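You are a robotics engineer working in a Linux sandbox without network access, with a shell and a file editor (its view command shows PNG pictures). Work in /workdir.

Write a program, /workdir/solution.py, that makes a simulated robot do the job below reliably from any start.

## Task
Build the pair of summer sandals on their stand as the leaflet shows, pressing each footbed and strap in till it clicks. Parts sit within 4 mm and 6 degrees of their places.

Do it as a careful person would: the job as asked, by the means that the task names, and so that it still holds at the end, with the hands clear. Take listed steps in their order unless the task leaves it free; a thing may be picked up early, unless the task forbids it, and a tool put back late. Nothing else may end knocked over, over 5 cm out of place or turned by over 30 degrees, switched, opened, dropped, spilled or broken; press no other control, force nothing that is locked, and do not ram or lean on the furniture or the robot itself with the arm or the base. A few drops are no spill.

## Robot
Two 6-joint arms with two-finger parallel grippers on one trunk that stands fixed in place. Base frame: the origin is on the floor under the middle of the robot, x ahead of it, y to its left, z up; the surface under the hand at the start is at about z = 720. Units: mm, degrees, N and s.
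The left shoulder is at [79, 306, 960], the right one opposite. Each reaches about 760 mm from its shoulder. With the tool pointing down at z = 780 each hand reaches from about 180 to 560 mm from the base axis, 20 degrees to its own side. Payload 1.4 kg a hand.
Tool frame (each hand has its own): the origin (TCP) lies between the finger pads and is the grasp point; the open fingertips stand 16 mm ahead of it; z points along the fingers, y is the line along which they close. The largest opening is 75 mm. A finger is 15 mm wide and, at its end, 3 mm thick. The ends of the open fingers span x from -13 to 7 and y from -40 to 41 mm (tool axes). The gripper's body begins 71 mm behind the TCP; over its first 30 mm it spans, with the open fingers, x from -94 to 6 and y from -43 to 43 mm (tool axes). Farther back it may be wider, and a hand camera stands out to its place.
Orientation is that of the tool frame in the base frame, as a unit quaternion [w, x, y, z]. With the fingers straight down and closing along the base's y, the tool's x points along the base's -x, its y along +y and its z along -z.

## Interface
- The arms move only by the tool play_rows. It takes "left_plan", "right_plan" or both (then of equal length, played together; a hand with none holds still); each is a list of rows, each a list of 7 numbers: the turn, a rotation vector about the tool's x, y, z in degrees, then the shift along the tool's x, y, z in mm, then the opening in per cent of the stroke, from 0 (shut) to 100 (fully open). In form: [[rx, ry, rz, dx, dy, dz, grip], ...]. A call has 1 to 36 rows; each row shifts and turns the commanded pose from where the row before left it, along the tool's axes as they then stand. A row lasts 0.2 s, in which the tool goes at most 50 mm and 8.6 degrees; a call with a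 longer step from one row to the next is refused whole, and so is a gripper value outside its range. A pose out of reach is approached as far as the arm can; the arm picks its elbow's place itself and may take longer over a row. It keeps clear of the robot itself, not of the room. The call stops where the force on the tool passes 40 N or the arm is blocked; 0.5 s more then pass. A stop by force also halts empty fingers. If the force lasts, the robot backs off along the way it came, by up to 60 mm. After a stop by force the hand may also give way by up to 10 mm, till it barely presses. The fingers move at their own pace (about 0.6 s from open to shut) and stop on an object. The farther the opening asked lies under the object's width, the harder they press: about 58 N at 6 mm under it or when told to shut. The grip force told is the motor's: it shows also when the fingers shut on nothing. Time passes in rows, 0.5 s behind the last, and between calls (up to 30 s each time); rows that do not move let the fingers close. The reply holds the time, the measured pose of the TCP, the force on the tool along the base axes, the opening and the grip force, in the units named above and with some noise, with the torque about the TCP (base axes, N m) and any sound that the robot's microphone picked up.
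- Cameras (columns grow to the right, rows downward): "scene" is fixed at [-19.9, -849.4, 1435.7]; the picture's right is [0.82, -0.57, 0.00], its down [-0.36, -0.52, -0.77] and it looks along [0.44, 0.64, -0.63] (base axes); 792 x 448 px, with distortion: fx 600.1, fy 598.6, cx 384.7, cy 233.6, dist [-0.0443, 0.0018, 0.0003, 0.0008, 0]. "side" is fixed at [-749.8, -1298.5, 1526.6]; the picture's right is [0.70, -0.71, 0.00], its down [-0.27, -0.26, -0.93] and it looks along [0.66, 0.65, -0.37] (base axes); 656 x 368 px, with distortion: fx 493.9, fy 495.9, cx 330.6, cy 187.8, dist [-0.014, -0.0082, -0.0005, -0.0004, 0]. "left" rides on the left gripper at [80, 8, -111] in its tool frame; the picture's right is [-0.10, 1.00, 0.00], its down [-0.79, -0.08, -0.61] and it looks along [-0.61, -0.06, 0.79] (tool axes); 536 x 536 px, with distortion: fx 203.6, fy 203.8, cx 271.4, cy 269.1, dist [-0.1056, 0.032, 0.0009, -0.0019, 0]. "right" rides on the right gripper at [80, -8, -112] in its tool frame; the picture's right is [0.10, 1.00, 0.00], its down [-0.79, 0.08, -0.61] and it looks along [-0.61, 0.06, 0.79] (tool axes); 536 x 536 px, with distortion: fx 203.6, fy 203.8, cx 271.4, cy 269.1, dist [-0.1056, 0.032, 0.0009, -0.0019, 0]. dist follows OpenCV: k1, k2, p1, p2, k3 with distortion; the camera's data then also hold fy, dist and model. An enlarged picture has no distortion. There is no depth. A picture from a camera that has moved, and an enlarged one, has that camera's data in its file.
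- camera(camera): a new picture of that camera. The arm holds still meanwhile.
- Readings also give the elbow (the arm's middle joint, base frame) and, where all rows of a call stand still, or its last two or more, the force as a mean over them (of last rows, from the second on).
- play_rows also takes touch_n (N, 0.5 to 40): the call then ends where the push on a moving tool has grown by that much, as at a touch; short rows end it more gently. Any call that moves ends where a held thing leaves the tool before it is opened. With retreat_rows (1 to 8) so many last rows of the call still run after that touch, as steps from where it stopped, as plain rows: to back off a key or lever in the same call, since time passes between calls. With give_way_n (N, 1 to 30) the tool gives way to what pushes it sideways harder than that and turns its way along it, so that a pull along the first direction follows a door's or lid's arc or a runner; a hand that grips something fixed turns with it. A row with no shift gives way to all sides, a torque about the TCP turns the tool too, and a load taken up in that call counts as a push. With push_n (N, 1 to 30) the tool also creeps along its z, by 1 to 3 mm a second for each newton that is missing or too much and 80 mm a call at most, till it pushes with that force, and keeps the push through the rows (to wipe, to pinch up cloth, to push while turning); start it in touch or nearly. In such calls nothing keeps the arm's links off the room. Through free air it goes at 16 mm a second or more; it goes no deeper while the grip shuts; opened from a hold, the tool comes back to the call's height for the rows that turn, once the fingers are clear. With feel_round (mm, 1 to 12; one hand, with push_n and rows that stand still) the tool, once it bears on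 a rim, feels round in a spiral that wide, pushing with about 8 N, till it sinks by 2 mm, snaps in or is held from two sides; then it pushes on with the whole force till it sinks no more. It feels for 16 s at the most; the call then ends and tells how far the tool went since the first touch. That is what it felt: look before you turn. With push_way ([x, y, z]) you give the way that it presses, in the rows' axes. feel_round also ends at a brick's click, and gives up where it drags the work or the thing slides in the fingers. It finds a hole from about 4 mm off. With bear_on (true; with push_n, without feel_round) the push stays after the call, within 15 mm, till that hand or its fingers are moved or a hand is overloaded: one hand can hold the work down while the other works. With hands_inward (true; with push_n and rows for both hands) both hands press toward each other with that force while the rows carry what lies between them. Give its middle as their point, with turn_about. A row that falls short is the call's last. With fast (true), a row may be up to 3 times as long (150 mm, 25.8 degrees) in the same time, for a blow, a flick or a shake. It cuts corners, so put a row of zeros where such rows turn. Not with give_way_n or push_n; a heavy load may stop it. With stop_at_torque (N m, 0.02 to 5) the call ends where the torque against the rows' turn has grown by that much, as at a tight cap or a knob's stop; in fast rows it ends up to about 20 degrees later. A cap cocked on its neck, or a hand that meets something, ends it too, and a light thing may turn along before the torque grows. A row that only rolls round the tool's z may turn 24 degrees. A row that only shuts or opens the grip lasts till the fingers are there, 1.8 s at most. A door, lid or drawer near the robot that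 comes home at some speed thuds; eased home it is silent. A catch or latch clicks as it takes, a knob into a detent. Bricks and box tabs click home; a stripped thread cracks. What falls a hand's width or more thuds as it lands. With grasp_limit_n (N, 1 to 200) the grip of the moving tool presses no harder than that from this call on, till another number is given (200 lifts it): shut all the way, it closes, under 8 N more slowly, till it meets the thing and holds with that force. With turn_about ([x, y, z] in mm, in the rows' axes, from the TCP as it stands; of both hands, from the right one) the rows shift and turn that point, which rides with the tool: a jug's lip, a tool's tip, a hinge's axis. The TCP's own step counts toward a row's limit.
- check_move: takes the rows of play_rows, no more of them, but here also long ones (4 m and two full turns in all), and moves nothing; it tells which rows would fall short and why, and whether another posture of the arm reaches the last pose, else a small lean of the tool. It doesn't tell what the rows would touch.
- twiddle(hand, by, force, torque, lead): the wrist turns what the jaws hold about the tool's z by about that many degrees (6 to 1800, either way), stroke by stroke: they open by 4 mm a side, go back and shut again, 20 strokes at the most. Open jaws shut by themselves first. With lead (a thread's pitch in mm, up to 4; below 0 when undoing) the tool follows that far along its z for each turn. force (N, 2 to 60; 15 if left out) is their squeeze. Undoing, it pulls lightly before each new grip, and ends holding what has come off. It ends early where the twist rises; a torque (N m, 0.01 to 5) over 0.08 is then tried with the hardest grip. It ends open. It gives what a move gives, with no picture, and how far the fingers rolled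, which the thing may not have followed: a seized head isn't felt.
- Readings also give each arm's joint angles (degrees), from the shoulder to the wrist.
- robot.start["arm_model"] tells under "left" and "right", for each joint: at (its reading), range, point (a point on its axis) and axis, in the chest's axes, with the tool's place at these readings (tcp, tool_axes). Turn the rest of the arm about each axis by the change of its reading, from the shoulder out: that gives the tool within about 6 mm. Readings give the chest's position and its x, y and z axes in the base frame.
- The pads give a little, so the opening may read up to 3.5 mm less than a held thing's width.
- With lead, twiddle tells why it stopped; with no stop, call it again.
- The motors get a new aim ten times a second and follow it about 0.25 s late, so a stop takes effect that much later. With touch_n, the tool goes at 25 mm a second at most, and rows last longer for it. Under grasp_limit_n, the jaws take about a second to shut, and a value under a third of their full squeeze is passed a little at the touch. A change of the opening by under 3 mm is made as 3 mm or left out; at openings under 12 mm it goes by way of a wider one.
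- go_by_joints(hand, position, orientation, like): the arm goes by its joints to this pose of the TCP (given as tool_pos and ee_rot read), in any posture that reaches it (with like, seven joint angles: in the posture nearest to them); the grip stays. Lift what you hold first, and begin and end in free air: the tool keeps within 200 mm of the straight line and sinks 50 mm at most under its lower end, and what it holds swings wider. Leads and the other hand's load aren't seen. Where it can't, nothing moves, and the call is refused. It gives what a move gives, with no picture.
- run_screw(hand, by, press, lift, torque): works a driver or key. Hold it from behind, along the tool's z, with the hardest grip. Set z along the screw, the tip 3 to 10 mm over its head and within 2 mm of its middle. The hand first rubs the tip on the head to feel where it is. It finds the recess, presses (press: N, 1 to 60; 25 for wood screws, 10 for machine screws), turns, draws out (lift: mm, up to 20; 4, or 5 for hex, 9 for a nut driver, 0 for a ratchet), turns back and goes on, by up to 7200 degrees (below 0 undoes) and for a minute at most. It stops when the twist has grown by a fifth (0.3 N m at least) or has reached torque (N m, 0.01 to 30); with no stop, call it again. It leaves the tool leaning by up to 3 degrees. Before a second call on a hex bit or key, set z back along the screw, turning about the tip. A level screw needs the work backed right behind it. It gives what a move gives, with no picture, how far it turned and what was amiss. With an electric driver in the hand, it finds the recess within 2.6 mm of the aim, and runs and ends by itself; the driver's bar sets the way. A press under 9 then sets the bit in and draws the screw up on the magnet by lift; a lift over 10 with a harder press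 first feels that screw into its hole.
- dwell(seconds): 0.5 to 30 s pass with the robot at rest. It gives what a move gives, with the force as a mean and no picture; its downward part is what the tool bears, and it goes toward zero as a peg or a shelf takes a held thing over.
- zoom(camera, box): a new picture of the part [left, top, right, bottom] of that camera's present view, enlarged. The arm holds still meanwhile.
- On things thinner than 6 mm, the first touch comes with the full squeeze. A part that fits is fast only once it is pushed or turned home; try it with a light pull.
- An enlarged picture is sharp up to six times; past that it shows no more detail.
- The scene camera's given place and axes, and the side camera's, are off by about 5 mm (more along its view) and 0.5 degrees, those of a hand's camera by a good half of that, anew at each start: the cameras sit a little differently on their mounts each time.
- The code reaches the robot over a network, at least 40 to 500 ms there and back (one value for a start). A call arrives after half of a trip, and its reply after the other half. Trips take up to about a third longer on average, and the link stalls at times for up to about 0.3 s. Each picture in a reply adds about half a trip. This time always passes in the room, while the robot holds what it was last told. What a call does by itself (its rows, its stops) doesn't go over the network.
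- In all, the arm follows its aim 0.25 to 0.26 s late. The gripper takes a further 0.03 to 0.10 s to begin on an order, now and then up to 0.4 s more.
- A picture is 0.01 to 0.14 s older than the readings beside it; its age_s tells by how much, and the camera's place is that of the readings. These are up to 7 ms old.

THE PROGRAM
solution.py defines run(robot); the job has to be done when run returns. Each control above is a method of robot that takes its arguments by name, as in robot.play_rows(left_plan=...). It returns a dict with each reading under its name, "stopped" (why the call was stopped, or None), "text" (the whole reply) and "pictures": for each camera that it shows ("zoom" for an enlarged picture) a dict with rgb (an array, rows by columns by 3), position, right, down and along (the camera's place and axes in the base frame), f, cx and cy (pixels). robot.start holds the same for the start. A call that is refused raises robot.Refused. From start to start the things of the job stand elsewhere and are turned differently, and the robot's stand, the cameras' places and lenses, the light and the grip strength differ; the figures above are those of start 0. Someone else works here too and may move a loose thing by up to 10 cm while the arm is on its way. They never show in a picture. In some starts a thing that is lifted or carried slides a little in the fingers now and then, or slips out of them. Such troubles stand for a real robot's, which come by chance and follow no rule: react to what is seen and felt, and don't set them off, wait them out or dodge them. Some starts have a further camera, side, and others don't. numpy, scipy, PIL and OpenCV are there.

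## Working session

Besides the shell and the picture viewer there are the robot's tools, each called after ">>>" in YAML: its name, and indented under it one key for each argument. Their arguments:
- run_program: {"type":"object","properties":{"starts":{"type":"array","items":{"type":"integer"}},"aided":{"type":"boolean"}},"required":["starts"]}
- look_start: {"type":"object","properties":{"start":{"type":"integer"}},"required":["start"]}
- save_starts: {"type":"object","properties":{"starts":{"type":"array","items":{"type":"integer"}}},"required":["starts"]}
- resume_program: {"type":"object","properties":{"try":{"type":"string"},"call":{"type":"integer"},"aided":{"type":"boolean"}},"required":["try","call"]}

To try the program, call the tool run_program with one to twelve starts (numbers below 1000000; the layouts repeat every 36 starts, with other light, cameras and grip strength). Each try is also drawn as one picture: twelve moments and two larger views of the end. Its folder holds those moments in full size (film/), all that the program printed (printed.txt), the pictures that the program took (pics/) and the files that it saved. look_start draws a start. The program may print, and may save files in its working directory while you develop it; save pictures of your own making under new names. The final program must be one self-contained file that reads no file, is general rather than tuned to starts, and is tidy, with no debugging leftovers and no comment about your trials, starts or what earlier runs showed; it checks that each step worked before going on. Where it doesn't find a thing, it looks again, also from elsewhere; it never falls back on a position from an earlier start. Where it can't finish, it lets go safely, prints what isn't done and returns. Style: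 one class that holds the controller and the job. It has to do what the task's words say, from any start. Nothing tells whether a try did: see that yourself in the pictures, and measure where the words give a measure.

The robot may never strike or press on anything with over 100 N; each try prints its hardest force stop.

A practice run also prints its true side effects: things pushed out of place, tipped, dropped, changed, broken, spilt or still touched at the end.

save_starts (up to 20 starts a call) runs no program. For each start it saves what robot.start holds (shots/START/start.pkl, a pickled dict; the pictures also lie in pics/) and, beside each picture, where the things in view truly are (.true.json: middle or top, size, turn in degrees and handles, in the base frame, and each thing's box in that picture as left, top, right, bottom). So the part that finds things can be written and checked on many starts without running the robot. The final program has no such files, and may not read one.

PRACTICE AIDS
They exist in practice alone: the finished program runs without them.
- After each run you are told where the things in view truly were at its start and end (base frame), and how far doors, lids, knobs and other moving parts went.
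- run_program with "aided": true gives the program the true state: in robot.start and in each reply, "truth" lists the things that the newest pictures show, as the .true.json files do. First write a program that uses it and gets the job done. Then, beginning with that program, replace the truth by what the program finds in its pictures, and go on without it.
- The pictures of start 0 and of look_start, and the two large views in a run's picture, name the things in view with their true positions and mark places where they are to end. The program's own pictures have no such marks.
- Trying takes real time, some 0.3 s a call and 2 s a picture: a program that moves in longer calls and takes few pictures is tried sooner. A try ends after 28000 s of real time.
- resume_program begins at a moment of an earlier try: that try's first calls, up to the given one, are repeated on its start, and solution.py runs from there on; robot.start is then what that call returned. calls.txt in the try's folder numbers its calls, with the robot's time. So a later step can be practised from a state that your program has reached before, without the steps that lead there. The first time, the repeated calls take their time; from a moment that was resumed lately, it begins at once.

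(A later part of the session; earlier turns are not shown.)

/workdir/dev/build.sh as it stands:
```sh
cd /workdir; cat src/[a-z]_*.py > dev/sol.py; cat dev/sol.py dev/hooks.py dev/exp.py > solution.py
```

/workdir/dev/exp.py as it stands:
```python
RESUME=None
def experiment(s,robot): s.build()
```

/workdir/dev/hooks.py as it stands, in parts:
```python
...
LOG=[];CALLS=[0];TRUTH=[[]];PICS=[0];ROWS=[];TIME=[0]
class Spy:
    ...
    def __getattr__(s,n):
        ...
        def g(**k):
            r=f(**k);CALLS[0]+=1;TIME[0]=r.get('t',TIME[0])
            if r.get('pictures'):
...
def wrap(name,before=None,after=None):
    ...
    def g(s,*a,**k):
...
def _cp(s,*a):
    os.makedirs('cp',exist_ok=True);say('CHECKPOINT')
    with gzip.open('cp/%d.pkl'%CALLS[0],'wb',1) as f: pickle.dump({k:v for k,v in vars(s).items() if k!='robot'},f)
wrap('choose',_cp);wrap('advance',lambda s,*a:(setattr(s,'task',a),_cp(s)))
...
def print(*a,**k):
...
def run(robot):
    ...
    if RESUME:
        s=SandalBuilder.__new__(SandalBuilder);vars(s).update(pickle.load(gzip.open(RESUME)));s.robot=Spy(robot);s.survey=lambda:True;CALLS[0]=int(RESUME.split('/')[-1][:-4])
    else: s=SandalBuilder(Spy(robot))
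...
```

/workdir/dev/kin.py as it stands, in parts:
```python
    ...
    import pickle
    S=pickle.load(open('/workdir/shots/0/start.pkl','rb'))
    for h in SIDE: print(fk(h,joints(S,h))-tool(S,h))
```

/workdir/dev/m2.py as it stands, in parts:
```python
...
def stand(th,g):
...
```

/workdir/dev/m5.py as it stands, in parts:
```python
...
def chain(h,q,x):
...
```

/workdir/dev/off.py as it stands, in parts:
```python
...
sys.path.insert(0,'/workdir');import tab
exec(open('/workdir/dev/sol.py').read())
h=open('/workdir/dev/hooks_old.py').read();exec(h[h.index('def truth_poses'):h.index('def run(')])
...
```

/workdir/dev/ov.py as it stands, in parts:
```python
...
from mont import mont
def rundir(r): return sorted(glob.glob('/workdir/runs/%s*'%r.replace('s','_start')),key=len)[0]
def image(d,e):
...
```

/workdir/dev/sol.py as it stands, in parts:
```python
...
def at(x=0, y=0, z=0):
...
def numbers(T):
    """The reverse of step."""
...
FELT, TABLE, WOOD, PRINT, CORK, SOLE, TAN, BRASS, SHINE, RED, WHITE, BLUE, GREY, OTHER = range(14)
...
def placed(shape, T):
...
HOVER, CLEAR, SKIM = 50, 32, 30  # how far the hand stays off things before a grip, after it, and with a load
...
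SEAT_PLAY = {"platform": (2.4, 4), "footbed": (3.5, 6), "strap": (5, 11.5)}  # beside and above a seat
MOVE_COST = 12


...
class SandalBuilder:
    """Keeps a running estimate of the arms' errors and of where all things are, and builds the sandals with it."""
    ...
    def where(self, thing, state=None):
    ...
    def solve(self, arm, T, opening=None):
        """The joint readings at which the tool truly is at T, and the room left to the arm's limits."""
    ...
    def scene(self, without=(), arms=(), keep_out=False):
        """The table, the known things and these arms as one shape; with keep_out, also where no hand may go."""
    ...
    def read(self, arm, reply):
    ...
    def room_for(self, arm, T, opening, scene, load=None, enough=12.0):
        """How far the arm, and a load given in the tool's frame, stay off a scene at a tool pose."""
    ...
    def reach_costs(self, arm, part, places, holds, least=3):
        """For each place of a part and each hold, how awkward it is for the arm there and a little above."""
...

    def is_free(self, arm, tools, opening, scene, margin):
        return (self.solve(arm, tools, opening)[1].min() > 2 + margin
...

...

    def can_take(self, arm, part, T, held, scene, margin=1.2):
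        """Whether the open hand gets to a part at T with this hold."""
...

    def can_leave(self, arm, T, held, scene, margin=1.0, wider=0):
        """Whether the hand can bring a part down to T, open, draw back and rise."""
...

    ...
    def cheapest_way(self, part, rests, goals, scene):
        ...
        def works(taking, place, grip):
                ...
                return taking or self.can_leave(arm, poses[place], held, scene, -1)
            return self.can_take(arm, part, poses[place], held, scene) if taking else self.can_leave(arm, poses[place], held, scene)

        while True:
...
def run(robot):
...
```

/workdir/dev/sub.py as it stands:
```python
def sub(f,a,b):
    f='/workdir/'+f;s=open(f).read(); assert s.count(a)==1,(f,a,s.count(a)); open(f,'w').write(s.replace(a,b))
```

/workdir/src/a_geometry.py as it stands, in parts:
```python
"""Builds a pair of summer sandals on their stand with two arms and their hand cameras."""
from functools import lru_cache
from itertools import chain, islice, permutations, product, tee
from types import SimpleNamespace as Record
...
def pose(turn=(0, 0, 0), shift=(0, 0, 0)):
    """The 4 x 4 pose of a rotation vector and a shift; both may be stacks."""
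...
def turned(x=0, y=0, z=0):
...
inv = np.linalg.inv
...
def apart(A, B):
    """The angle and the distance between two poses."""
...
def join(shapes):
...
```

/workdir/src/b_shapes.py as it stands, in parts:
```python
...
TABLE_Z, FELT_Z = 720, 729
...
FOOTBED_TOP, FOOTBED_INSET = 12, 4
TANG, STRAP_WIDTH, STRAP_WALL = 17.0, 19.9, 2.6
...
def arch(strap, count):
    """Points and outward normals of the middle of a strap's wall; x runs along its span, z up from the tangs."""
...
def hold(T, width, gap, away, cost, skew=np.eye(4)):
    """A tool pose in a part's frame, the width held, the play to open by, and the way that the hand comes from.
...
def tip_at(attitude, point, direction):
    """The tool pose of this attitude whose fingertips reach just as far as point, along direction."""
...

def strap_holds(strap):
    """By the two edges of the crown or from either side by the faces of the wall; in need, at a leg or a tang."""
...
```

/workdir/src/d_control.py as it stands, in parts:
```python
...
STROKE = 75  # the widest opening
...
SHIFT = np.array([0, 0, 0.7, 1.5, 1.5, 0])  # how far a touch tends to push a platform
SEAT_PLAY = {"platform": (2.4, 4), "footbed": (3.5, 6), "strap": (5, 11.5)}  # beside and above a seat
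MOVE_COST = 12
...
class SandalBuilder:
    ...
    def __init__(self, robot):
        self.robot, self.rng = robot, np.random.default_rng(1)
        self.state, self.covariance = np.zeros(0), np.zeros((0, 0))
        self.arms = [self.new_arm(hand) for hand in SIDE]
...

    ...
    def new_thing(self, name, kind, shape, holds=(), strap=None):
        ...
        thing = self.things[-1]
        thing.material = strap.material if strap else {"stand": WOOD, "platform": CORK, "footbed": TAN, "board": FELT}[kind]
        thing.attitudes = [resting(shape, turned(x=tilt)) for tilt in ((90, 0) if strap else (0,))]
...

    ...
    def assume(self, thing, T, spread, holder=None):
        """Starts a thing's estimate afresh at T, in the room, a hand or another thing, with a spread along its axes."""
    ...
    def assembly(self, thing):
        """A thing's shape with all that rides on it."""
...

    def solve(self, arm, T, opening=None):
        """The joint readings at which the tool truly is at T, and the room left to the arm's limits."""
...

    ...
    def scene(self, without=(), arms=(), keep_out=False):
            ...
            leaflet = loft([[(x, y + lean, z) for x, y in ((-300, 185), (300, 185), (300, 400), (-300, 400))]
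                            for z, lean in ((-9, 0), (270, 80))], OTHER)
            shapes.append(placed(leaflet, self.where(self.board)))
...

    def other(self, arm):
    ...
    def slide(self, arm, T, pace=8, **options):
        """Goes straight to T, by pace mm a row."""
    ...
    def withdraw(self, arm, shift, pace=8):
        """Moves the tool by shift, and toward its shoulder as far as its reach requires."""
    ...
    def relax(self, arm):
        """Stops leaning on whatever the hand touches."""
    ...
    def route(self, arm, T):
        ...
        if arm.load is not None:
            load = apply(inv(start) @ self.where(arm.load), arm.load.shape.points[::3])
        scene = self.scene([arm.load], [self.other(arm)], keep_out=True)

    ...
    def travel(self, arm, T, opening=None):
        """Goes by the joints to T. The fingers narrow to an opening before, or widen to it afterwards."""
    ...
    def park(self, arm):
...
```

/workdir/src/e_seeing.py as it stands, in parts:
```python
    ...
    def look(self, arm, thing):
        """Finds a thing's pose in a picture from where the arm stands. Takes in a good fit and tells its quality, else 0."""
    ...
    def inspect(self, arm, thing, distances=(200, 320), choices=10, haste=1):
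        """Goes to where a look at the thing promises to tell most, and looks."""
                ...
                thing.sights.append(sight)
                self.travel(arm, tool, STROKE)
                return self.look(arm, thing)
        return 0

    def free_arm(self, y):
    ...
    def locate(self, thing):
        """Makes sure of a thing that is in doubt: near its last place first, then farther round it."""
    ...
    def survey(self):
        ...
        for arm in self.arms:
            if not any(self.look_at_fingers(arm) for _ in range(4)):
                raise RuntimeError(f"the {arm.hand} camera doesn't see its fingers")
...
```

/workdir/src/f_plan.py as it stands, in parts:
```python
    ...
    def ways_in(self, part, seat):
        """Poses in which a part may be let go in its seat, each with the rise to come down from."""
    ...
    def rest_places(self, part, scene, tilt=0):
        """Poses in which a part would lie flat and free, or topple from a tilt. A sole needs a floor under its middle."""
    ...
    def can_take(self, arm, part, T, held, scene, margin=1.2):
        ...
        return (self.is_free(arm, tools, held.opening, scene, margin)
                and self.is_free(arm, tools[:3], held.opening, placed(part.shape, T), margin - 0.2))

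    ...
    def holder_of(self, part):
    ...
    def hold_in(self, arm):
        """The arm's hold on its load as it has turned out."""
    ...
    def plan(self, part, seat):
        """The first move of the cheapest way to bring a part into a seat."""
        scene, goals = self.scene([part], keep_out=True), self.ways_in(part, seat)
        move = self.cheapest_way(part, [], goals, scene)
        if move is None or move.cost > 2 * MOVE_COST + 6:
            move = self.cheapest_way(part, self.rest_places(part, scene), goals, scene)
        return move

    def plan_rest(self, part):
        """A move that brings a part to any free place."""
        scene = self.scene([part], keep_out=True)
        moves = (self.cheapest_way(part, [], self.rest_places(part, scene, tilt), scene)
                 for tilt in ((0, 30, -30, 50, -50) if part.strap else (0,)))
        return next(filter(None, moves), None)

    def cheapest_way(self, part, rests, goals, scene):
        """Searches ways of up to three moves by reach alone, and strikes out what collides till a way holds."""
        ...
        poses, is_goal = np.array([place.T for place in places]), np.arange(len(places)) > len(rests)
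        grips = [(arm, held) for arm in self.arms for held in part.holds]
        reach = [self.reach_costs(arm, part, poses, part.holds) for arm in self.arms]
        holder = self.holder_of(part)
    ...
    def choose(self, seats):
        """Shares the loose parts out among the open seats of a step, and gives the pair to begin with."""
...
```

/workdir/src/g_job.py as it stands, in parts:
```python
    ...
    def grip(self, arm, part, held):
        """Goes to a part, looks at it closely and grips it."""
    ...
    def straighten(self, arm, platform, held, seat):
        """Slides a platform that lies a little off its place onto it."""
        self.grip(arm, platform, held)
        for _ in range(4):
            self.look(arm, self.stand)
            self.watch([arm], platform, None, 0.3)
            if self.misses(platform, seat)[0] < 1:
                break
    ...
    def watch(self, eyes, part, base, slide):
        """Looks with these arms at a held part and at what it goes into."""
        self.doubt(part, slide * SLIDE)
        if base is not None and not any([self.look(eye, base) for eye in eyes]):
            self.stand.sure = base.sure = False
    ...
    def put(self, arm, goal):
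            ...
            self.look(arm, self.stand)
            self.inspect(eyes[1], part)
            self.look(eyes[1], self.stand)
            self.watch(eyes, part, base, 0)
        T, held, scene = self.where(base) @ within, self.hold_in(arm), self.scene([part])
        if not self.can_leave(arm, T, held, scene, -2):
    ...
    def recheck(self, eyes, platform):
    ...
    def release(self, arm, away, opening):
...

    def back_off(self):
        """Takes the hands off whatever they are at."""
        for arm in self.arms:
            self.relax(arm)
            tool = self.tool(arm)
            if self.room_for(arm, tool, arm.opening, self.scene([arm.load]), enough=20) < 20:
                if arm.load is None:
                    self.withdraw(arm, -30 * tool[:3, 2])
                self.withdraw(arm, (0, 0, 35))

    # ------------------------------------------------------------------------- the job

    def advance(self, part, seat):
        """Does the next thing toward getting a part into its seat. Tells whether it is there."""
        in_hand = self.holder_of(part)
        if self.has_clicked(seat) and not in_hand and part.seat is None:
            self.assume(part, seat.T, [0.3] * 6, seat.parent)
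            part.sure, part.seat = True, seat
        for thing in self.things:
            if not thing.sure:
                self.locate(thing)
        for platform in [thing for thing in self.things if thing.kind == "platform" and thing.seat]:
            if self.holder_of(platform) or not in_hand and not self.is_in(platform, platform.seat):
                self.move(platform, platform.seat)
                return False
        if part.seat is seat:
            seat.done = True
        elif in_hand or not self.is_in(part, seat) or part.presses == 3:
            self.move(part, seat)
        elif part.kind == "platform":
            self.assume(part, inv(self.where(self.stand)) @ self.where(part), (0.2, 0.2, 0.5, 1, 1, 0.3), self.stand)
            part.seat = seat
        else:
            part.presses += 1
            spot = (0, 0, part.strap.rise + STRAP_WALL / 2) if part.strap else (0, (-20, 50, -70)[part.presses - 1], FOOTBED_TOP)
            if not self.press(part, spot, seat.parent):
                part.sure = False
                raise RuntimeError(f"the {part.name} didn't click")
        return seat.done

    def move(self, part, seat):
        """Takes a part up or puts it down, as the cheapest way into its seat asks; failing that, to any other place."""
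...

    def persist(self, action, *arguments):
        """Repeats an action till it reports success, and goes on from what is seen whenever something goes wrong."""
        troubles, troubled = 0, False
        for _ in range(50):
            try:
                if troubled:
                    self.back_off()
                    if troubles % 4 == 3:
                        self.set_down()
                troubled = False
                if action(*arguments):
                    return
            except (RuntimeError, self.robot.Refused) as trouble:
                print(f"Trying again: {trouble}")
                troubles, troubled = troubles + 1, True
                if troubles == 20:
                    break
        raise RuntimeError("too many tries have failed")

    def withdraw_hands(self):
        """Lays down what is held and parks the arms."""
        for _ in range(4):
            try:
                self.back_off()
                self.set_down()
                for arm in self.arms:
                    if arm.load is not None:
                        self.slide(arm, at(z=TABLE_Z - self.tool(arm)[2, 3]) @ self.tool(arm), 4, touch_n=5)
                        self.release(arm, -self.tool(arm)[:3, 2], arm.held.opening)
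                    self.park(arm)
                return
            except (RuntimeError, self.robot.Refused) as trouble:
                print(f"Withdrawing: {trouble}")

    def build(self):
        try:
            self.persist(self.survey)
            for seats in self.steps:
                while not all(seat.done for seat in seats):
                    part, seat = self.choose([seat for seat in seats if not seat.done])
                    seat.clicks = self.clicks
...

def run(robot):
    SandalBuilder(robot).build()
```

```bash
cd /workdir; for a in "023s10 440 482" "023s7 405 441" "023s22 535 568" "023s6 150 192"; do echo "== $a"; python3 dev/lg.py $a | cut -c1-1000; done
```

```text
== 023s10 440 482
 r:rs.78/85
[445 t=825] PUT right red strap right opening 2.7 toolz [10. -2. -1.] cost 5.2 q [33. 63. 107. -63. 137. 96.] r:rs.79/117 r:ST.00/0 l:rs.90/92!3 l:ST.90/23 r:rp.58/80 r:rp.66/78!4 l:rp.68/56 l:rp.51/48!6 r:rs.81/116 l:rs.84/98 s0.9(4) r:rp.53/68 r:rp.71/67!3 l:rp.76/41 r:rs.82/100 l:rs.82/89 s0.3(3) s1.7(1) r:rp.72/64 l:rp.73/59 r:rs.81/85 l:rs.86/81 in:True [-7.2 0.3 -0.5 0.2 2.6 10.1] s4.0(1) r:ST.00/0 l:ST.81/26 r:rp.59/80!4 r:rp.56/79!4
== 023s7 405 441
 r:rs.84/133
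[409 t=832] PUT right red strap right opening 2.7 toolz [10. -3. -1.] cost 5.2 q [36. 64. 105. -65. 142. 97.] r:rs.80/114 r:ST.00/0 l:rs.86/91!4 l:ST.96/29 r:rp.66/76!3 r:rp.75/75!5 l:rp.64/110 l:rp.66/111 r:rs.79/111 l:rs.82/100 s0.9(3) r:rp.60/69 r:rp.72/70!3 l:rp.64/105 l:rp.73/113!3 r:rs.80/104 l:rs.76/92 r:rp.65/63 r:rp.74/67!3 l:rp.64/101 l:rp.71/113 r:rs.83/82 l:rs.78/89 in:True [-7.5 0.1 -0.3 -0. 2.2 9.2] r:ST.00/0 l:ST.97/31 r:rp.63/82 r:rp.71/82
== 023s22 535 568
 r:rp.79/107
[538 t=1096] PUT right right platform right opening 54.0 toolz [3. -0. -9.] cost 0 q [35. 50. 81. 30. 101. 39.] r:rp.79/130 r:ST.00/0 l:rp.76/151 l:ST.76/59 r:ST.00/0 l:ST.75/63 r:rp.79/129 l:rp.76/155 s0.9(3) r:ST.00/0 l:ST.72/61 r:rp.79/128 l:rp.81/156 s3.1(4) s2.6(4) r:ST.97/15 l:ST.90/49 r:rp.82/132
== 023s6 150 192
 r:lp.54/172 r:lp.57/172 r:ST.90/159 l:ST.91/92 r:ST.91/159 l:lp.66/93 l:lp.66/95 r:lp.54/174 r:lp.57/175 s0.7(2) l:ST.88/84 r:ST.90/151 l:lp.67/96 l:lp.67/96 r:lp.58/172 r:lp.59/172 s0.7(2) l:ST.91/79 r:ST.89/155 l:lp.73/90 r:lp.53/148 r:lp.54/149 in:True [0.1 0.5 -0.1 0.4 -0. -0.6] l:lp.70/224 l:lp.70/222 r:lp.50/169 r:lp.52/170 in:True [0.1 -0.4 -0.1 0.3 0.3 -0.9]
[175 t=388] TAKE right right platform at [489.5 -263.6 729.1] w 53.4 toolz [1. -0. -10.] cost 2.1 q [7. 44. 97. 30. 91. 7.] r:rp.69/240 r:rp.69/240 s1.1(1) s2.0(1) r:rp.49/96 r:rp.50/99
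[186 t=417] PUT right right platform right opening 53.5 toolz [1. 0. -10.] cost 0 q [27. 44. 93. 35. 92. 28.] r:rp.26/48!12 r:rp.38/56!20 r:ST.58/45 r:ST.60/44
[190] stopped in row 1 (right hand): the held thing left the tool; the comma [[0.0, -0.4, -0.2]]
Trying again: the left arm was held up on its way
[190 t=426] BACK OFF
Trying again: the right platform slipped out of the fingers
[191 t=427] BACK OFF
[192 t=428] LOCATE left platform
[192 t=428] CONFIRM left platform
```

```bash
cd /workdir; ls runs/023_start3/cp | sort -n | tail -22 | tr '\n' ' '; cd dev; python3 ov.py 023s3 3 520 663 666 672 2>&1 | tail -3; cat > ck.py <<'EOF'
import sys,pickle,gzip,glob,time,numpy as np
exec(open('/workdir/dev/sol.py').read())
np.set_printoptions(precision=1,suppress=True,linewidth=170)
def load(run,call,fresh=True):
    d=sorted(glob.glob('/workdir/runs/%s*'%run.replace('s','_start')),key=len)[0]
    s=SandalBuilder.__new__(SandalBuilder);vars(s).update(pickle.load(gzip.open(d+'/cp/%d.pkl'%call)))
    if fresh:
        n=SandalBuilder(Record(start=pickle.load(open('/workdir/shots/0/start.pkl','rb'))))
        for a,b in zip(s.things,n.things):
            a.holds=b.holds
            for k,v in vars(b).items(): vars(a).setdefault(k,v)
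    return s
EOF
```

```text
547.pkl 559.pkl 563.pkl 590.pkl 594.pkl 669.pkl 677.pkl 682.pkl 688.pkl 694.pkl 700.pkl 705.pkl 711.pkl 717.pkl 723.pkl 728.pkl 734.pkl 740.pkl 746.pkl 752.pkl 759.pkl 765.pkl 
```

View /tmp/a.png

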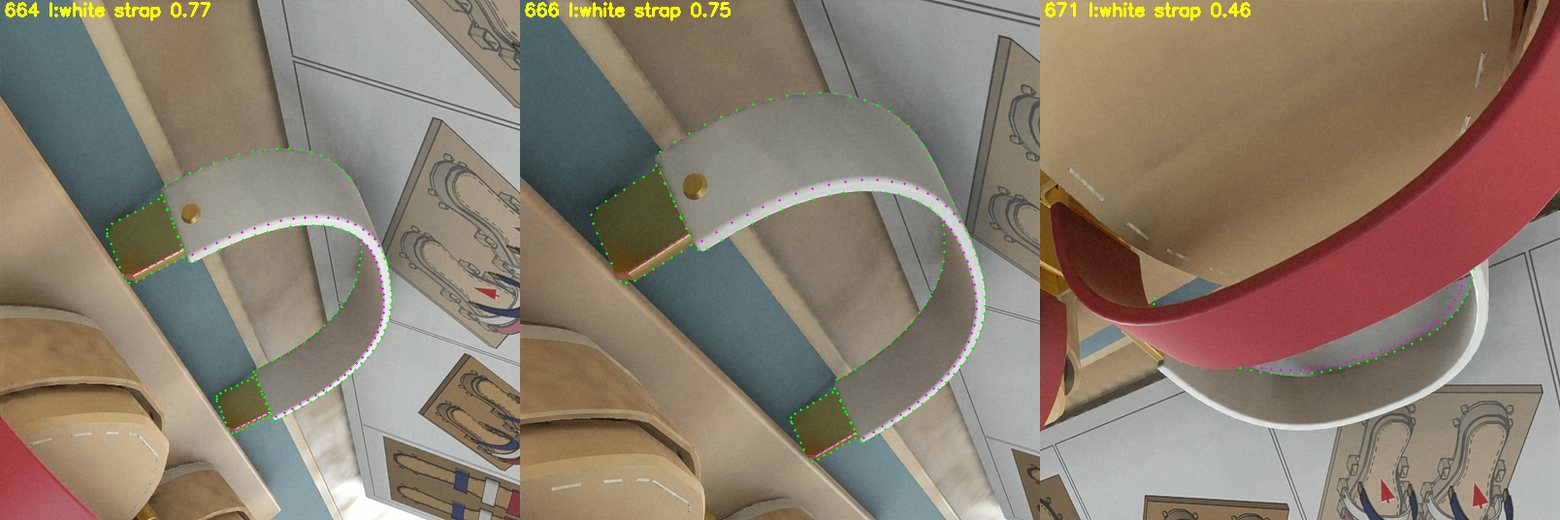

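```bash
cd /workdir/dev; cat > q1.py <<'EOF'
from ck import *
s=load(sys.argv[1],int(sys.argv[2]));p,seat=s.task
T=s.where(p);print(p.name,numbers(T),'board',numbers(s.where(s.board)))
for keep in (True,False):
  sc=s.scene([p],keep_out=keep)
  for arm in s.arms:
    c=s.reach_costs(arm,p,T[None],p.holds)[0];ok=np.nonzero(np.isfinite(c))[0]
    tk=[h for h in ok if s.can_take(arm,p,T,p.holds[h],sc)]
    print(keep,arm.hand,len(p.holds),'reach',len(ok),'free',len(tk))
    if keep:
      for h in ok[:6]:
        H=p.holds[h];tools=T@at(*np.outer(H.away,(0,12,25,HOVER)))@H.T
        print('     ',h,(T@H.T)[:3,2].round(2)*10,(T@H.T)[:3,3],'room',s.solve(arm,tools)[1],np.array([s.room_for(arm,t,H.opening,sc) for t in tools]),round(s.room_for(arm,tools[0],H.opening,placed(p.shape,T)),1))
EOF
python3 q1.py 023s3 677; cd ..; python3 - <<'EOF'
import tab,numpy as np,glob,json
for n in range(36):
    L={t['name']:t for t in tab.things(n)}
    if 'leaflet' in L and 'teal felt board' in L:
        b,l=L['teal felt board'],L['leaflet'];y=np.radians(b['yaw']);R=np.array([[np.cos(y),np.sin(y)],[-np.sin(y),np.cos(y)]])
        print(n,(R@(np.array(l['centre'])-b['centre'])[:2]).round(),l['yaw']-b['yaw'],l['size'],l.get('tilt'),end=' | ')
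EOF
```

```text
white strap [ 57.8  58.   76.  664.1  14.6 740.7] board [ -0.    0.  -89.4 509.1   1.7 727.9]
True left 454 reach 14 free 0
      23 [ 9.9  0.  -1.7] [643.7  63.3 742.6] room [31.4 29.  26.4 21.7] [-25.4 -25.3 -28.7 -24.7] 6.2
      246 [ 9.9  0.  -1.7] [644.  -34.2 742.6] room [28.5 33.8 36.7 37.2] [-25.5 -25.2 -28.7 -24.7] 6.2
      332 [ 9.3  1.2 -3.4] [667.8 -34.4 749.8] room [ 5.1  7.9 10.7 15.6] [-27.8 -24.1 -25.9 -21.7] 7.0
      333 [ 9.3  1.2 -3.4] [666.8 -34.4 753.6] room [ 6.1  8.8 11.6 16.3] [-24.  -20.3 -22.  -20.8] 7.3
      390 [ 6.8 -4.8 -5.5] [692.8  57.1 758.1] room [18.6 21.1 23.5 27.7] [-9.1 -2.9  3.9 12. ] 3.3
      391 [ 6.8 -4.8 -5.5] [691.7  57.1 762. ] room [19.4 21.8 24.2 28.2] [-7.  -0.8  6.  12. ] 5.1
True right 454 reach 12 free 0
      23 [ 9.9  0.  -1.7] [643.7  63.3 742.6] room [18.9 24.  29.4 36.3] [-24.9 -25.7 -29.2 -24.2] 6.2
      246 [ 9.9  0.  -1.7] [644.  -34.2 742.6] room [34.4 32.  29.4 24.8] [-24.9 -25.7 -29.1 -24.3] 6.2
      328 [ 7.6  0.8 -6.4] [668.4 -34.3 752.4] room [12.6 14.7 16.7 20. ] [-20.1 -20.5  -8.   12. ] 7.8
      329 [ 7.6  0.8 -6.4] [667.4 -34.3 756.2] room [13.3 15.3 17.3 20.5] [-22.5 -16.7  -4.1  12. ] 8.1
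      330 [ 8.6  1.  -5. ] [667.8 -34.4 751.2] room [31.2 33.8 36.4 40.7] [-25.1 -21.8 -20.9  -8.8] 7.4
      331 [ 8.6  1.  -5. ] [666.7 -34.4 755.1] room [32.1 34.6 37.1 41.4] [-21.2 -25.3 -21.6  -4.9] 7.7
False left 454 reach 14 free 0
False right 454 reach 12 free 0
4 [-62. 301.] -3.0 [420.0, 193.0, 265.0] 0 | 9 [ 56. 314.] -2.0 [420.0, 193.0, 265.0] 0 | 14 [ 54. 303.] -2.0 [420.0, 193.0, 265.0] 0 | 17 [ -3. 283.] 1.0 [420.0, 193.0, 265.0] 0 | 18 [-37. 312.] -3.0 [420.0, 193.0, 265.0] 0 | 30 [ 86. 298.] -1.0 [420.0, 193.0, 265.0] 0 | 
```

```bash
cd /workdir; rm -rf src_bak4; cp -r src src_bak4; cd dev; cat > /tmp/e.py <<'EOF'
from sub import sub
sub('src/a_geometry.py','from functools import lru_cache\n','from contextlib import suppress\nfrom functools import lru_cache\n')
# riders
sub('src/d_control.py','''    def solve(self, arm, T, opening=None):''','''    def bunch(self, thing):
        """A list of a thing, if there is one, and all that rides on it."""
        if thing is None:
            return []
        return [thing] + [member for rider in self.things if rider.holder is thing for member in self.bunch(rider)]

    def solve(self, arm, T, opening=None):''')
sub('src/d_control.py','''arm.load.shape.points[::3])
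        scene = self.scene([arm.load], [self.other(arm)], keep_out=True)''','''self.assembly(arm.load).points[::3])
        scene = self.scene(self.bunch(arm.load), [self.other(arm)], keep_out=True)''')
sub('src/f_plan.py','placed(part.shape, T), margin - 0.2))','placed(self.assembly(part), T), margin - 0.2))')
sub('src/f_plan.py','''        scene, goals = self.scene([part], keep_out=True), self.ways_in(part, seat)
        move = self.cheapest_way(part, [], goals, scene)
        if move is None or move.cost > 2 * MOVE_COST + 6:
            move = self.cheapest_way(part, self.rest_places(part, scene), goals, scene)
        return move

    def plan_rest(self, part):
        """A move that brings a part to any free place."""
        scene = self.scene([part], keep_out=True)
        moves = (self.cheapest_way(part, [], self.rest_places(part, scene, tilt), scene)
                 for tilt in ((0, 30, -30, 50, -50) if part.strap else (0,)))
        return next(filter(None, moves), None)

    def cheapest_way(self, part, rests, goals, scene):''','''        scene, goals = self.scene(self.bunch(part), keep_out=True), self.ways_in(part, seat)
        move = self.cheapest_way(part, part.holds, [], goals, scene)
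        if move is None or move.cost > 2 * MOVE_COST + 6:
            move = self.cheapest_way(part, part.holds, self.rest_places(part, scene), goals, scene)
        return move

    def plan_rest(self, part):
        """A move that brings a part to any free place, with any hold that gets at it."""
        scene, T = self.scene(self.bunch(part), keep_out=True), self.where(part)
        holds = [] if self.holder_of(part) else part.holds + part.spare_holds
        if holds:
            reach = np.min([self.reach_costs(arm, part, T[None], holds)[0] for arm in self.arms], 0)
            holds = [holds[k] for k in np.argsort(reach + [held.cost for held in holds]) if np.isfinite(reach[k])]
            holds = list(islice((held for held in holds if any(self.can_take(arm, part, T, held, scene) for arm in self.arms)), 60))
        moves = (self.cheapest_way(part, holds or part.holds[:1], [], self.rest_places(part, scene, tilt), scene)
                 for tilt in ((0, 30, -30, 50, -50) if part.strap else (0,)))
        return next(filter(None, moves), None)

    def cheapest_way(self, part, holds, rests, goals, scene):''')
sub('src/f_plan.py','''        grips = [(arm, held) for arm in self.arms for held in part.holds]
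        reach = [self.reach_costs(arm, part, poses, part.holds) for arm in self.arms]''','''        grips = [(arm, held) for arm in self.arms for held in holds]
        reach = [self.reach_costs(arm, part, poses, holds) for arm in self.arms]''')
sub('src/g_job.py','self.hold_in(arm), self.scene([part])','self.hold_in(arm), self.scene(self.bunch(part))')
# inspect anchors on the stand
sub('src/e_seeing.py','''                self.travel(arm, tool, STROKE)
                return self.look(arm, thing)''','''                self.travel(arm, tool, STROKE)
                if thing is not self.stand and apart(T, self.where(self.stand))[1] < 200:
                    self.look(arm, self.stand)
                return self.look(arm, thing)''')
sub('src/g_job.py','''            self.inspect(eyes[1], part)
            self.look(eyes[1], self.stand)
''','''            self.inspect(eyes[1], part)
''')
sub('src/g_job.py','''        self.grip(arm, platform, held)
        for _ in range(4):
            self.look(arm, self.stand)
            self.watch([arm], platform, None, 0.3)
            if self.misses(platform, seat)[0] < 1:''','''        self.grip(arm, platform, held)
        self.inspect(self.other(arm), platform)
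        for _ in range(3):
            self.watch([self.other(arm), arm], platform, self.stand, 0.3)
            if self.misses(platform, seat)[0] < 1.2:''')
sub('src/g_job.py','''        self.look(arm, self.stand)
        platform.sure = self.look(arm, platform) > 0
''','''        self.recheck([self.other(arm), arm], platform)
''')
sub('src/g_job.py','if base is not None and not any(','if not any(')
s=open('/workdir/src/g_job.py').read()
a=s.index('    def back_off(');b=s.index('    def move(')
s=s[:a]+'''    def back_off(self):
        """Takes the hands off whatever they are at."""
        for arm in self.arms:
            with suppress(*self.troubles):
                self.relax(arm)
                tool = self.tool(arm)
                if self.room_for(arm, tool, arm.opening, self.scene(self.bunch(arm.load)), enough=20) < 20:
                    if arm.load is None:
                        self.withdraw(arm, -30 * tool[:3, 2])
                    self.withdraw(arm, (0, 0, 35))

    # ------------------------------------------------------------------------- the job

    def has_shifted(self, platform):
        """Whether a platform has left its place on the stand. If it seems so, two more looks decide."""
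        if not self.is_in(platform, platform.seat):
            platform.sure = False
            self.locate(platform)
        return not self.is_in(platform, platform.seat)

    def keep_order(self):
        """Makes sure of all things in doubt, and moves a shifted platform toward its place. Tells whether all was well."""
        for thing in self.things:
            if not thing.sure:
                self.locate(thing)
        hands_free = all(arm.load is None for arm in self.arms)
        for platform in [thing for thing in self.things if thing.kind == "platform" and thing.seat]:
            if self.holder_of(platform) or hands_free and self.has_shifted(platform):
                self.move(platform, platform.seat)
                return False
        return True

    def advance(self, part, seat):
        """Does the next thing toward getting a part into its seat. Tells whether it is there."""
        if self.has_clicked(seat) and not self.holder_of(part) and part.seat is None:
            self.assume(part, seat.T, [0.3] * 6, seat.parent)
            part.sure, part.seat = True, seat
        if not self.keep_order():
            return False
        if part.seat is seat:
            seat.done = True
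        elif self.holder_of(part) or not self.is_in(part, seat) or part.presses == 3:
            self.move(part, seat)
        elif part.kind == "platform":
            self.assume(part, inv(self.where(self.stand)) @ self.where(part), (0.2, 0.2, 0.5, 1, 1, 0.3), self.stand)
            part.seat = seat
        else:
            part.presses += 1
            spot = (0, 0, part.strap.rise + STRAP_WALL / 2) if part.strap else (0, (-20, 50, -70)[part.presses - 1], FOOTBED_TOP)
            if not self.press(part, spot, seat.parent):
                part.sure = False
                raise RuntimeError(f"the {part.name} didn't click")
        return seat.done

'''+s[b:]
a=s.index('    def persist(');b=s.index('def run(robot)')
s=s[:a]+'''    def persist(self, action, *arguments):
        """Repeats an action till it reports success, and goes on from what is seen whenever something goes wrong."""
        failures = 0
        for _ in range(50):
            try:
                if action(*arguments):
                    return
            except self.troubles as trouble:
                print(f"Trying again: {trouble}")
                failures += 1
                self.back_off()
                if failures == 20:
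                    break
                if failures % 4 == 3:
                    with suppress(*self.troubles):
                        self.set_down()
        raise RuntimeError("too many tries have failed")

    def withdraw_hands(self):
        """Lays down what is held and parks the arms."""
        for _ in range(4):
            self.back_off()
            try:
                self.set_down()
                for arm in self.arms:
                    if arm.load is not None:
                        self.slide(arm, at(z=TABLE_Z - self.tool(arm)[2, 3]) @ self.tool(arm), 4, touch_n=5)
                        self.release(arm, -self.tool(arm)[:3, 2], arm.held.opening)
                    self.park(arm)
                return
            except self.troubles as trouble:
                print(f"Withdrawing: {trouble}")

    def build(self):
        checked = False
        try:
            self.persist(self.survey)
            for seats in self.steps:
                while not all(seat.done for seat in seats):
                    part, seat = self.choose([seat for seat in seats if not seat.done])
                    seat.clicks = self.clicks
                    self.persist(self.advance, part, seat)
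            for thing in self.things:
                thing.sure = thing.kind != "platform"
            self.persist(self.keep_order)
            checked = True
        except (LookupError, *self.troubles) as trouble:
            print(f"Stopping: {trouble}")
        self.withdraw_hands()
        missing = [f"{seat.name} ({seat.side} sandal)" for seats in self.steps for seat in seats if not seat.done]
        print("Both sandals are built." if checked else "Not done: " + ", ".join(missing + ["the last check"]))


'''+s[b:]
open('/workdir/src/g_job.py','w').write(s)
sub('src/d_control.py','''        self.robot, self.rng = robot, np.random.default_rng(1)
''','''        self.robot, self.rng, self.troubles = robot, np.random.default_rng(1), (RuntimeError, robot.Refused)
''')
sub('src/d_control.py','SEAT_PLAY = {"platform": (2.4, 4)','SEAT_PLAY = {"platform": (2.6, 4.5)')
sub('src/d_control.py','''        thing.material = strap.material''','''        thing.spare_holds = askew_pinches(strap) if strap else []
        thing.material = strap.material''')
s=open('/workdir/src/b_shapes.py').read()
a=s.index('def strap_holds')
s=s[:a]+'''def pinch(point, normal, swing, depth):
    """The tool pose that takes a strap's wall by its faces, with the fingertips depth past its middle line."""
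    wall = np.eye(4)
    wall[:3, :3] = np.c_[np.cross(normal, (0, 1, 0)), normal, (0, 1, 0)]
    return tip_at(wall @ turned(y=-swing), point + (0, depth, 0) + wall[:3, 0] * 6 * np.tan(np.radians(18 - swing)), (0, 1, 0))


def strap_holds(strap):
    """By the two edges of the crown or from either side by the faces of the wall; in need, at a leg or a tang."""
    holds, (line, normals) = [], arch(strap, 13)
    for half_turn in (turned(), turned(z=180)):
        for k, lean in chain(product([6], range(-45, 46, 15)), product((1, 3, 9, 11), (-30, 0, 30))):
            T = half_turn @ at(*line[k]) @ turned(y=np.degrees(np.arctan2(*normals[k, ::2])))
            holds.append(hold(T @ turned(y=180 - lean) @ at(5, 0, -4), STRAP_WIDTH, 14, T[:3, 2], (lean / 30) ** 2 + 20 * (k != 6)))
        for yaw, lean in product((90, -90), (-25, 0, 25, 50)):
            T = tip_at(turned(z=yaw) @ turned(y=-lean), np.array([strap.half, 0, -3]), (0, 0, 1))
            holds.append(hold(half_turn @ T, STRAP_WALL, 18, (0, 0, -1), 20))
        for k, flip, swing, depth in product((6, 1, 3, 9, 11), (1, -1), range(-35, 56, 10), (6, 2)):
            holds.append(hold(half_turn @ pinch(line[k], flip * normals[k], swing, depth), STRAP_WALL, 18,
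                              -half_turn[:3, 1], 1 + ((swing - 15) / 25) ** 2 + 2 * (depth < 4) + (k != 6)))
    return holds


def askew_pinches(strap):
    """Pinches all along the wall and askew to it, for a strap that has come to lie where it is hard to get at."""
    holds, (line, normals) = [], arch(strap, 13)
    for k, flip, swing in product(range(13), (1, -1), range(-35, 66, 12)):
        T, tangent = pinch(line[k], flip * normals[k], swing, 2), np.cross(normals[k], (0, 1, 0))
        for yaw, roll, half_turn in product((0, -20, 20, -40, 40), (0, -25, 25), (turned(), turned(z=180))):
            skew = half_turn @ at(*line[k]) @ turned(y=yaw) @ pose(roll * tangent) @ at(*-line[k]) @ half_turn
            holds.append(hold(half_turn @ T, STRAP_WALL, 20 + 0.5 * abs(yaw) + 0.4 * abs(roll),
                              -(skew @ half_turn)[:3, 1], 4 + abs(yaw) / 8 + abs(roll) / 5, skew))
    return holds
'''
open('/workdir/src/b_shapes.py','w').write(s)
sub('dev/hooks.py',"for k,v in vars(s).items() if k!='robot'}","for k,v in vars(s).items() if k not in('robot','troubles')}")
sub('dev/hooks.py',"s.robot=Spy(robot);s.survey","s.robot=Spy(robot);s.troubles=(RuntimeError,robot.Refused);s.survey")
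sub('dev/ck.py',"start.pkl','rb'))))","start.pkl','rb')),Refused=KeyError))")
sub('dev/ck.py',"a.holds=b.holds","a.holds=b.holds;a.spare_holds=b.spare_holds")
EOF
PYTHONPATH=. python3 /tmp/e.py; sh build.sh; cat > q2.py <<'EOF'
from ck import *
t=time.time();s=load(sys.argv[1],int(sys.argv[2]));p,seat=s.task;print('init',time.time()-t,len(p.spare_holds))
t=time.time();m=s.plan_rest(p);print(time.time()-t)
if m: print(m.arm.hand,m.cost,m.held.cost,m.held.opening,(s.where(p)@m.held.T)[:3,2:].T*[[10],[1]],m.goal.T[:3,3])
EOF
python3 q2.py 023s3 677
```

```text
init 2.6674883365631104 7020
4.3826282024383545
```

```bash
cd /workdir/dev; cat > q1.py <<'EOF'
from ck import *
s=load(sys.argv[1],int(sys.argv[2]));p,seat=s.task
T=s.where(p);print(p.name,numbers(T),'board',numbers(s.where(s.board)));HS=p.holds+p.spare_holds
for keep in (True,False):
  sc=s.scene(s.bunch(p),keep_out=keep)
  for arm in s.arms:
    c=s.reach_costs(arm,p,T[None],HS)[0];ok=np.nonzero(np.isfinite(c))[0];R=[]
    for h in ok:
        H=HS[h];tools=T@at(*np.outer(H.away,(0,12,25,HOVER)))@H.T
        R.append([s.solve(arm,tools,H.opening)[1].min(),*[s.room_for(arm,t,H.opening,sc) for t in tools],min(s.room_for(arm,t,H.opening,placed(p.shape,T)) for t in tools[:3])])
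    R=np.array(R).reshape(-1,6);print(keep,arm.hand,len(HS),'reach',len(ok),'free',sum(s.can_take(arm,p,T,HS[h],sc) for h in ok))
    for k in np.argsort(-R.min(1))[:3]:
        H=HS[ok[k]];print('     ',ok[k],(T@H.T)[:3,2].round(2)*10,(T@H.T)[:3,3],H.opening,R[k])
EOF
python3 q1.py 023s3 677
```

```text
white strap [ 57.8  58.   76.  664.1  14.6 740.7] board [ -0.    0.  -89.4 509.1   1.7 727.9]
True left 7474 reach 311 free 0
      6047 [ 6.4 -4.1 -6.5] [681.   63.8 759.9] 32.6 [13.4 -1.1  1.3  7.8 12.   5.5]
      6591 [ 5.5 -5.8 -6. ] [670.4  71.  755.6] 42.6 [14.6 -1.1  8.3 12.  12.   9.6]
      7065 [ 5.7 -3.1 -7.6] [655.4  67.9 751.9] 42.6 [13.3 -2.2  0.6  4.1 12.   9.4]
True right 7474 reach 262 free 0
      1991 [ 6.3  4.1 -6.5] [681.4 -34.4 759.9] 32.6 [ 8.3 -0.5  2.7  9.4 12.   5.5]
      861 [ 5.7  3.1 -7.6] [655.8 -38.8 752. ] 42.6 [ 9.1 -2.2 -1.8 -1.3  2.9  9.4]
      1413 [ 6.3  2.3 -7.4] [668.  -36.8 755.3] 52.6 [ 9.4 -2.2 -1.7 -1.6 -0.2  5.8]
False left 7474 reach 311 free 5
      5495 [ 6.3 -4.1 -6.5] [692.   56.6 762.9] 22.6 [ 4.8 10.1  8.6 12.  12.   6.4]
      3907 [ 4.3 -7.5 -5. ] [704.4  22.7 763.6] 32.6 [4.8 6.2 8.3 8.1 7.1 6.6]
      3877 [ 5.2 -6.  -6.1] [703.5  21.7 764.6] 32.6 [3.9 6.4 7.8 7.6 9.9 9.3]
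False right 7474 reach 262 free 1
      2561 [ 5.   6.8 -5.4] [694.1 -29.3 762. ] 32.6 [ 4.8  2.9  8.8  9.5 12.   1.9]
      4159 [ 6.9  4.5 -5.6] [701.7  10.8 764.1] 42.6 [ 4.2  0.3  2.6  3.7 10.7 11.4]
      1991 [ 6.3  4.1 -6.5] [681.4 -34.4 759.9] 32.6 [ 8.3 -0.1  2.7  9.4 12.   5.5]
```

```bash
cd /workdir/dev; python3 - <<'EOF'
from sub import sub
sub('src/d_control.py','((-9, 0), (270, 80))], OTHER)','((-9, 0), (270, 140))], OTHER)')
EOF
sh build.sh; python3 q1.py 023s3 677 | head -9; python3 q2.py 023s3 677
```

```text
white strap [ 57.8  58.   76.  664.1  14.6 740.7] board [ -0.    0.  -89.4 509.1   1.7 727.9]
True left 7474 reach 311 free 1
      6047 [ 6.4 -4.1 -6.5] [681.   63.8 759.9] 32.6 [13.4  2.5  1.3  7.8 12.   5.5]
      5495 [ 6.3 -4.1 -6.5] [692.   56.6 762.9] 22.6 [ 4.8  0.2  8.3 12.  12.   6.4]
      391 [ 6.8 -4.8 -5.5] [691.7  57.1 762. ] 20.6 [19.4  0.2  3.6  9.3 12.   5.1]
True right 7474 reach 262 free 0
      1991 [ 6.3  4.1 -6.5] [681.4 -34.4 759.9] 32.6 [ 8.3 -0.1  2.7  9.4 12.   5.5]
      861 [ 5.7  3.1 -7.6] [655.8 -38.8 752. ] 42.6 [ 9.1 -2.2 -1.8 -1.3  2.9  9.4]
      1413 [ 6.3  2.3 -7.4] [668.  -36.8 755.3] 52.6 [ 9.4 -2.2 -1.7 -1.6 -0.2  5.8]
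init 2.6993377208709717 7020
2.4339640140533447
left 20.79935847175304 6.5 32.6 [[  6.4  -4.1  -6.5]
 [681.   63.8 759.9]] [532.6 255.9 738. ]
```

```bash
cd /workdir/dev; cat > /tmp/e.py <<'EOF'
from sub import sub
s=open('/workdir/src/f_plan.py').read()
a=s.index('    def plan_rest');b=s.index('    def cheapest_way')
s=s[:a]+'''    def plan_rest(self, part):
        """A move that brings a part to any free place, with any hold that gets at it, in need a tight one."""
        scene, T, holds = self.scene(self.bunch(part), keep_out=True), self.where(part), part.holds + part.spare_holds
        costs = np.min([self.reach_costs(arm, part, T[None], holds)[0] for arm in self.arms], 0) + [held.cost for held in holds]
        holds = [holds[k] for k in np.argsort(costs) if np.isfinite(costs[k])]
        for margin in (ROOMY, -0.5):
            free = (held for held in holds if any(self.can_take(arm, part, T, held, scene, margin) for arm in self.arms))
            free = part.holds if self.holder_of(part) else list(islice(free, 60))
            for tilt in (0, 30, -30, 50, -50)[:5 if part.strap else 1] if free else ():
                move = self.cheapest_way(part, free, [], self.rest_places(part, scene, tilt), scene, margin)
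                if move:
                    return move
        return None

'''+s[b:]
open('/workdir/src/f_plan.py','w').write(s)
sub('src/f_plan.py','def cheapest_way(self, part, holds, rests, goals, scene):','def cheapest_way(self, part, holds, rests, goals, scene, margin=ROOMY):')
sub('src/f_plan.py','''            return self.can_take(arm, part, poses[place], held, scene) if taking else self.can_leave(arm, poses[place], held, scene)
''','''            if taking:
                return self.can_take(arm, part, poses[place], held, scene, margin)
            return self.can_leave(arm, poses[place], held, scene, margin - 0.2)
''')
sub('src/f_plan.py','scene, margin=1.2):','scene, margin):')
sub('src/f_plan.py','scene, margin=1.0, wider=0):','scene, margin, wider=0):')
sub('src/d_control.py','MOVE_COST = 12\n','ROOMY = 1.2  # the room that the fingers are to keep beside other things\nMOVE_COST = 12\n')
sub('dev/hooks.py','''            r=f(**k);CALLS[0]+=1''','''            if DROP[0] is not None and n=='play_rows':
                key=[a for a in k if 'plan' in a][0];R=k[key]
                if DROP[0][0]<len(R):
                    i,wide=DROP[0];DROP[0]=None;print('   [%d] TEST DROP at row %d of %d'%(CALLS[0]+1,i,len(R)))
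                    R=[list(x) for x in R[:i+3]]
                    for x in R[i:]: x[6]=wide
                    g(**{**k,key:R});r=g(**{key:[[0.]*7]});r['stopped']='the held thing left the tool (test)';return r
                DROP[0][0]-=len(R)
            r=f(**k);CALLS[0]+=1''')
sub('dev/hooks.py','LOG=[];','DROP=[None];DROP_RATE=[0];LOG=[];')
sub('dev/hooks.py','SC=[0]\n','''DRNG=np.random.default_rng()
def _route(s,r,arm,T):
    DROP[0]=None
    if r is not None and arm.load is not None and DRNG.random()<DROP_RATE[0]*(1 if arm.load.strap else 0.7):
        DROP[0]=[int(DRNG.integers(len(r))),min(100,(arm.opening+9)/0.75)]
wrap('route',None,_route)
SC=[0]
''')
open('/workdir/dev/exp.py','w').write('''RESUME=None
DROP_RATE[0]=0.35
def experiment(s,robot): s.build()
''')
EOF
PYTHONPATH=. python3 /tmp/e.py; sed -i 's/s.can_take(arm,p,T,HS\[h\],sc)/s.can_take(arm,p,T,HS[h],sc,ROOMY)/' q1.py; sh build.sh; python3 q2.py 023s3 677; OMP_NUM_THREADS=1 python3 p2.py 22 0; python3 -m pyflakes sol.py 2>&1 | head
```

```text
init 2.787795305252075 7020
2.3576865196228027
left 20.79935847175304 6.5 32.6 [[  6.4  -4.1  -6.5]
 [681.   63.8 759.9]] [532.6 255.9 738. ]
22 rp:r18>(421,-99,743)r2 lp:l28>(387,-31,767)r1 rf:l16>(475,183,729)l2 lf:r15>(401,-397,729)r1 rs:r31>(492,-454,738)r16 rs:l2 ws:r13 ws:l12 bs:r3 bs:r2 25s
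0 lp:l1 rp:r1 rf:l5 lf:r1 rs:r23>(375,114,738)l7 rs:l5 ws:l4 ws:r3 bs:r3 bs:r2 9s
python3.13: No module named pyflakes
```

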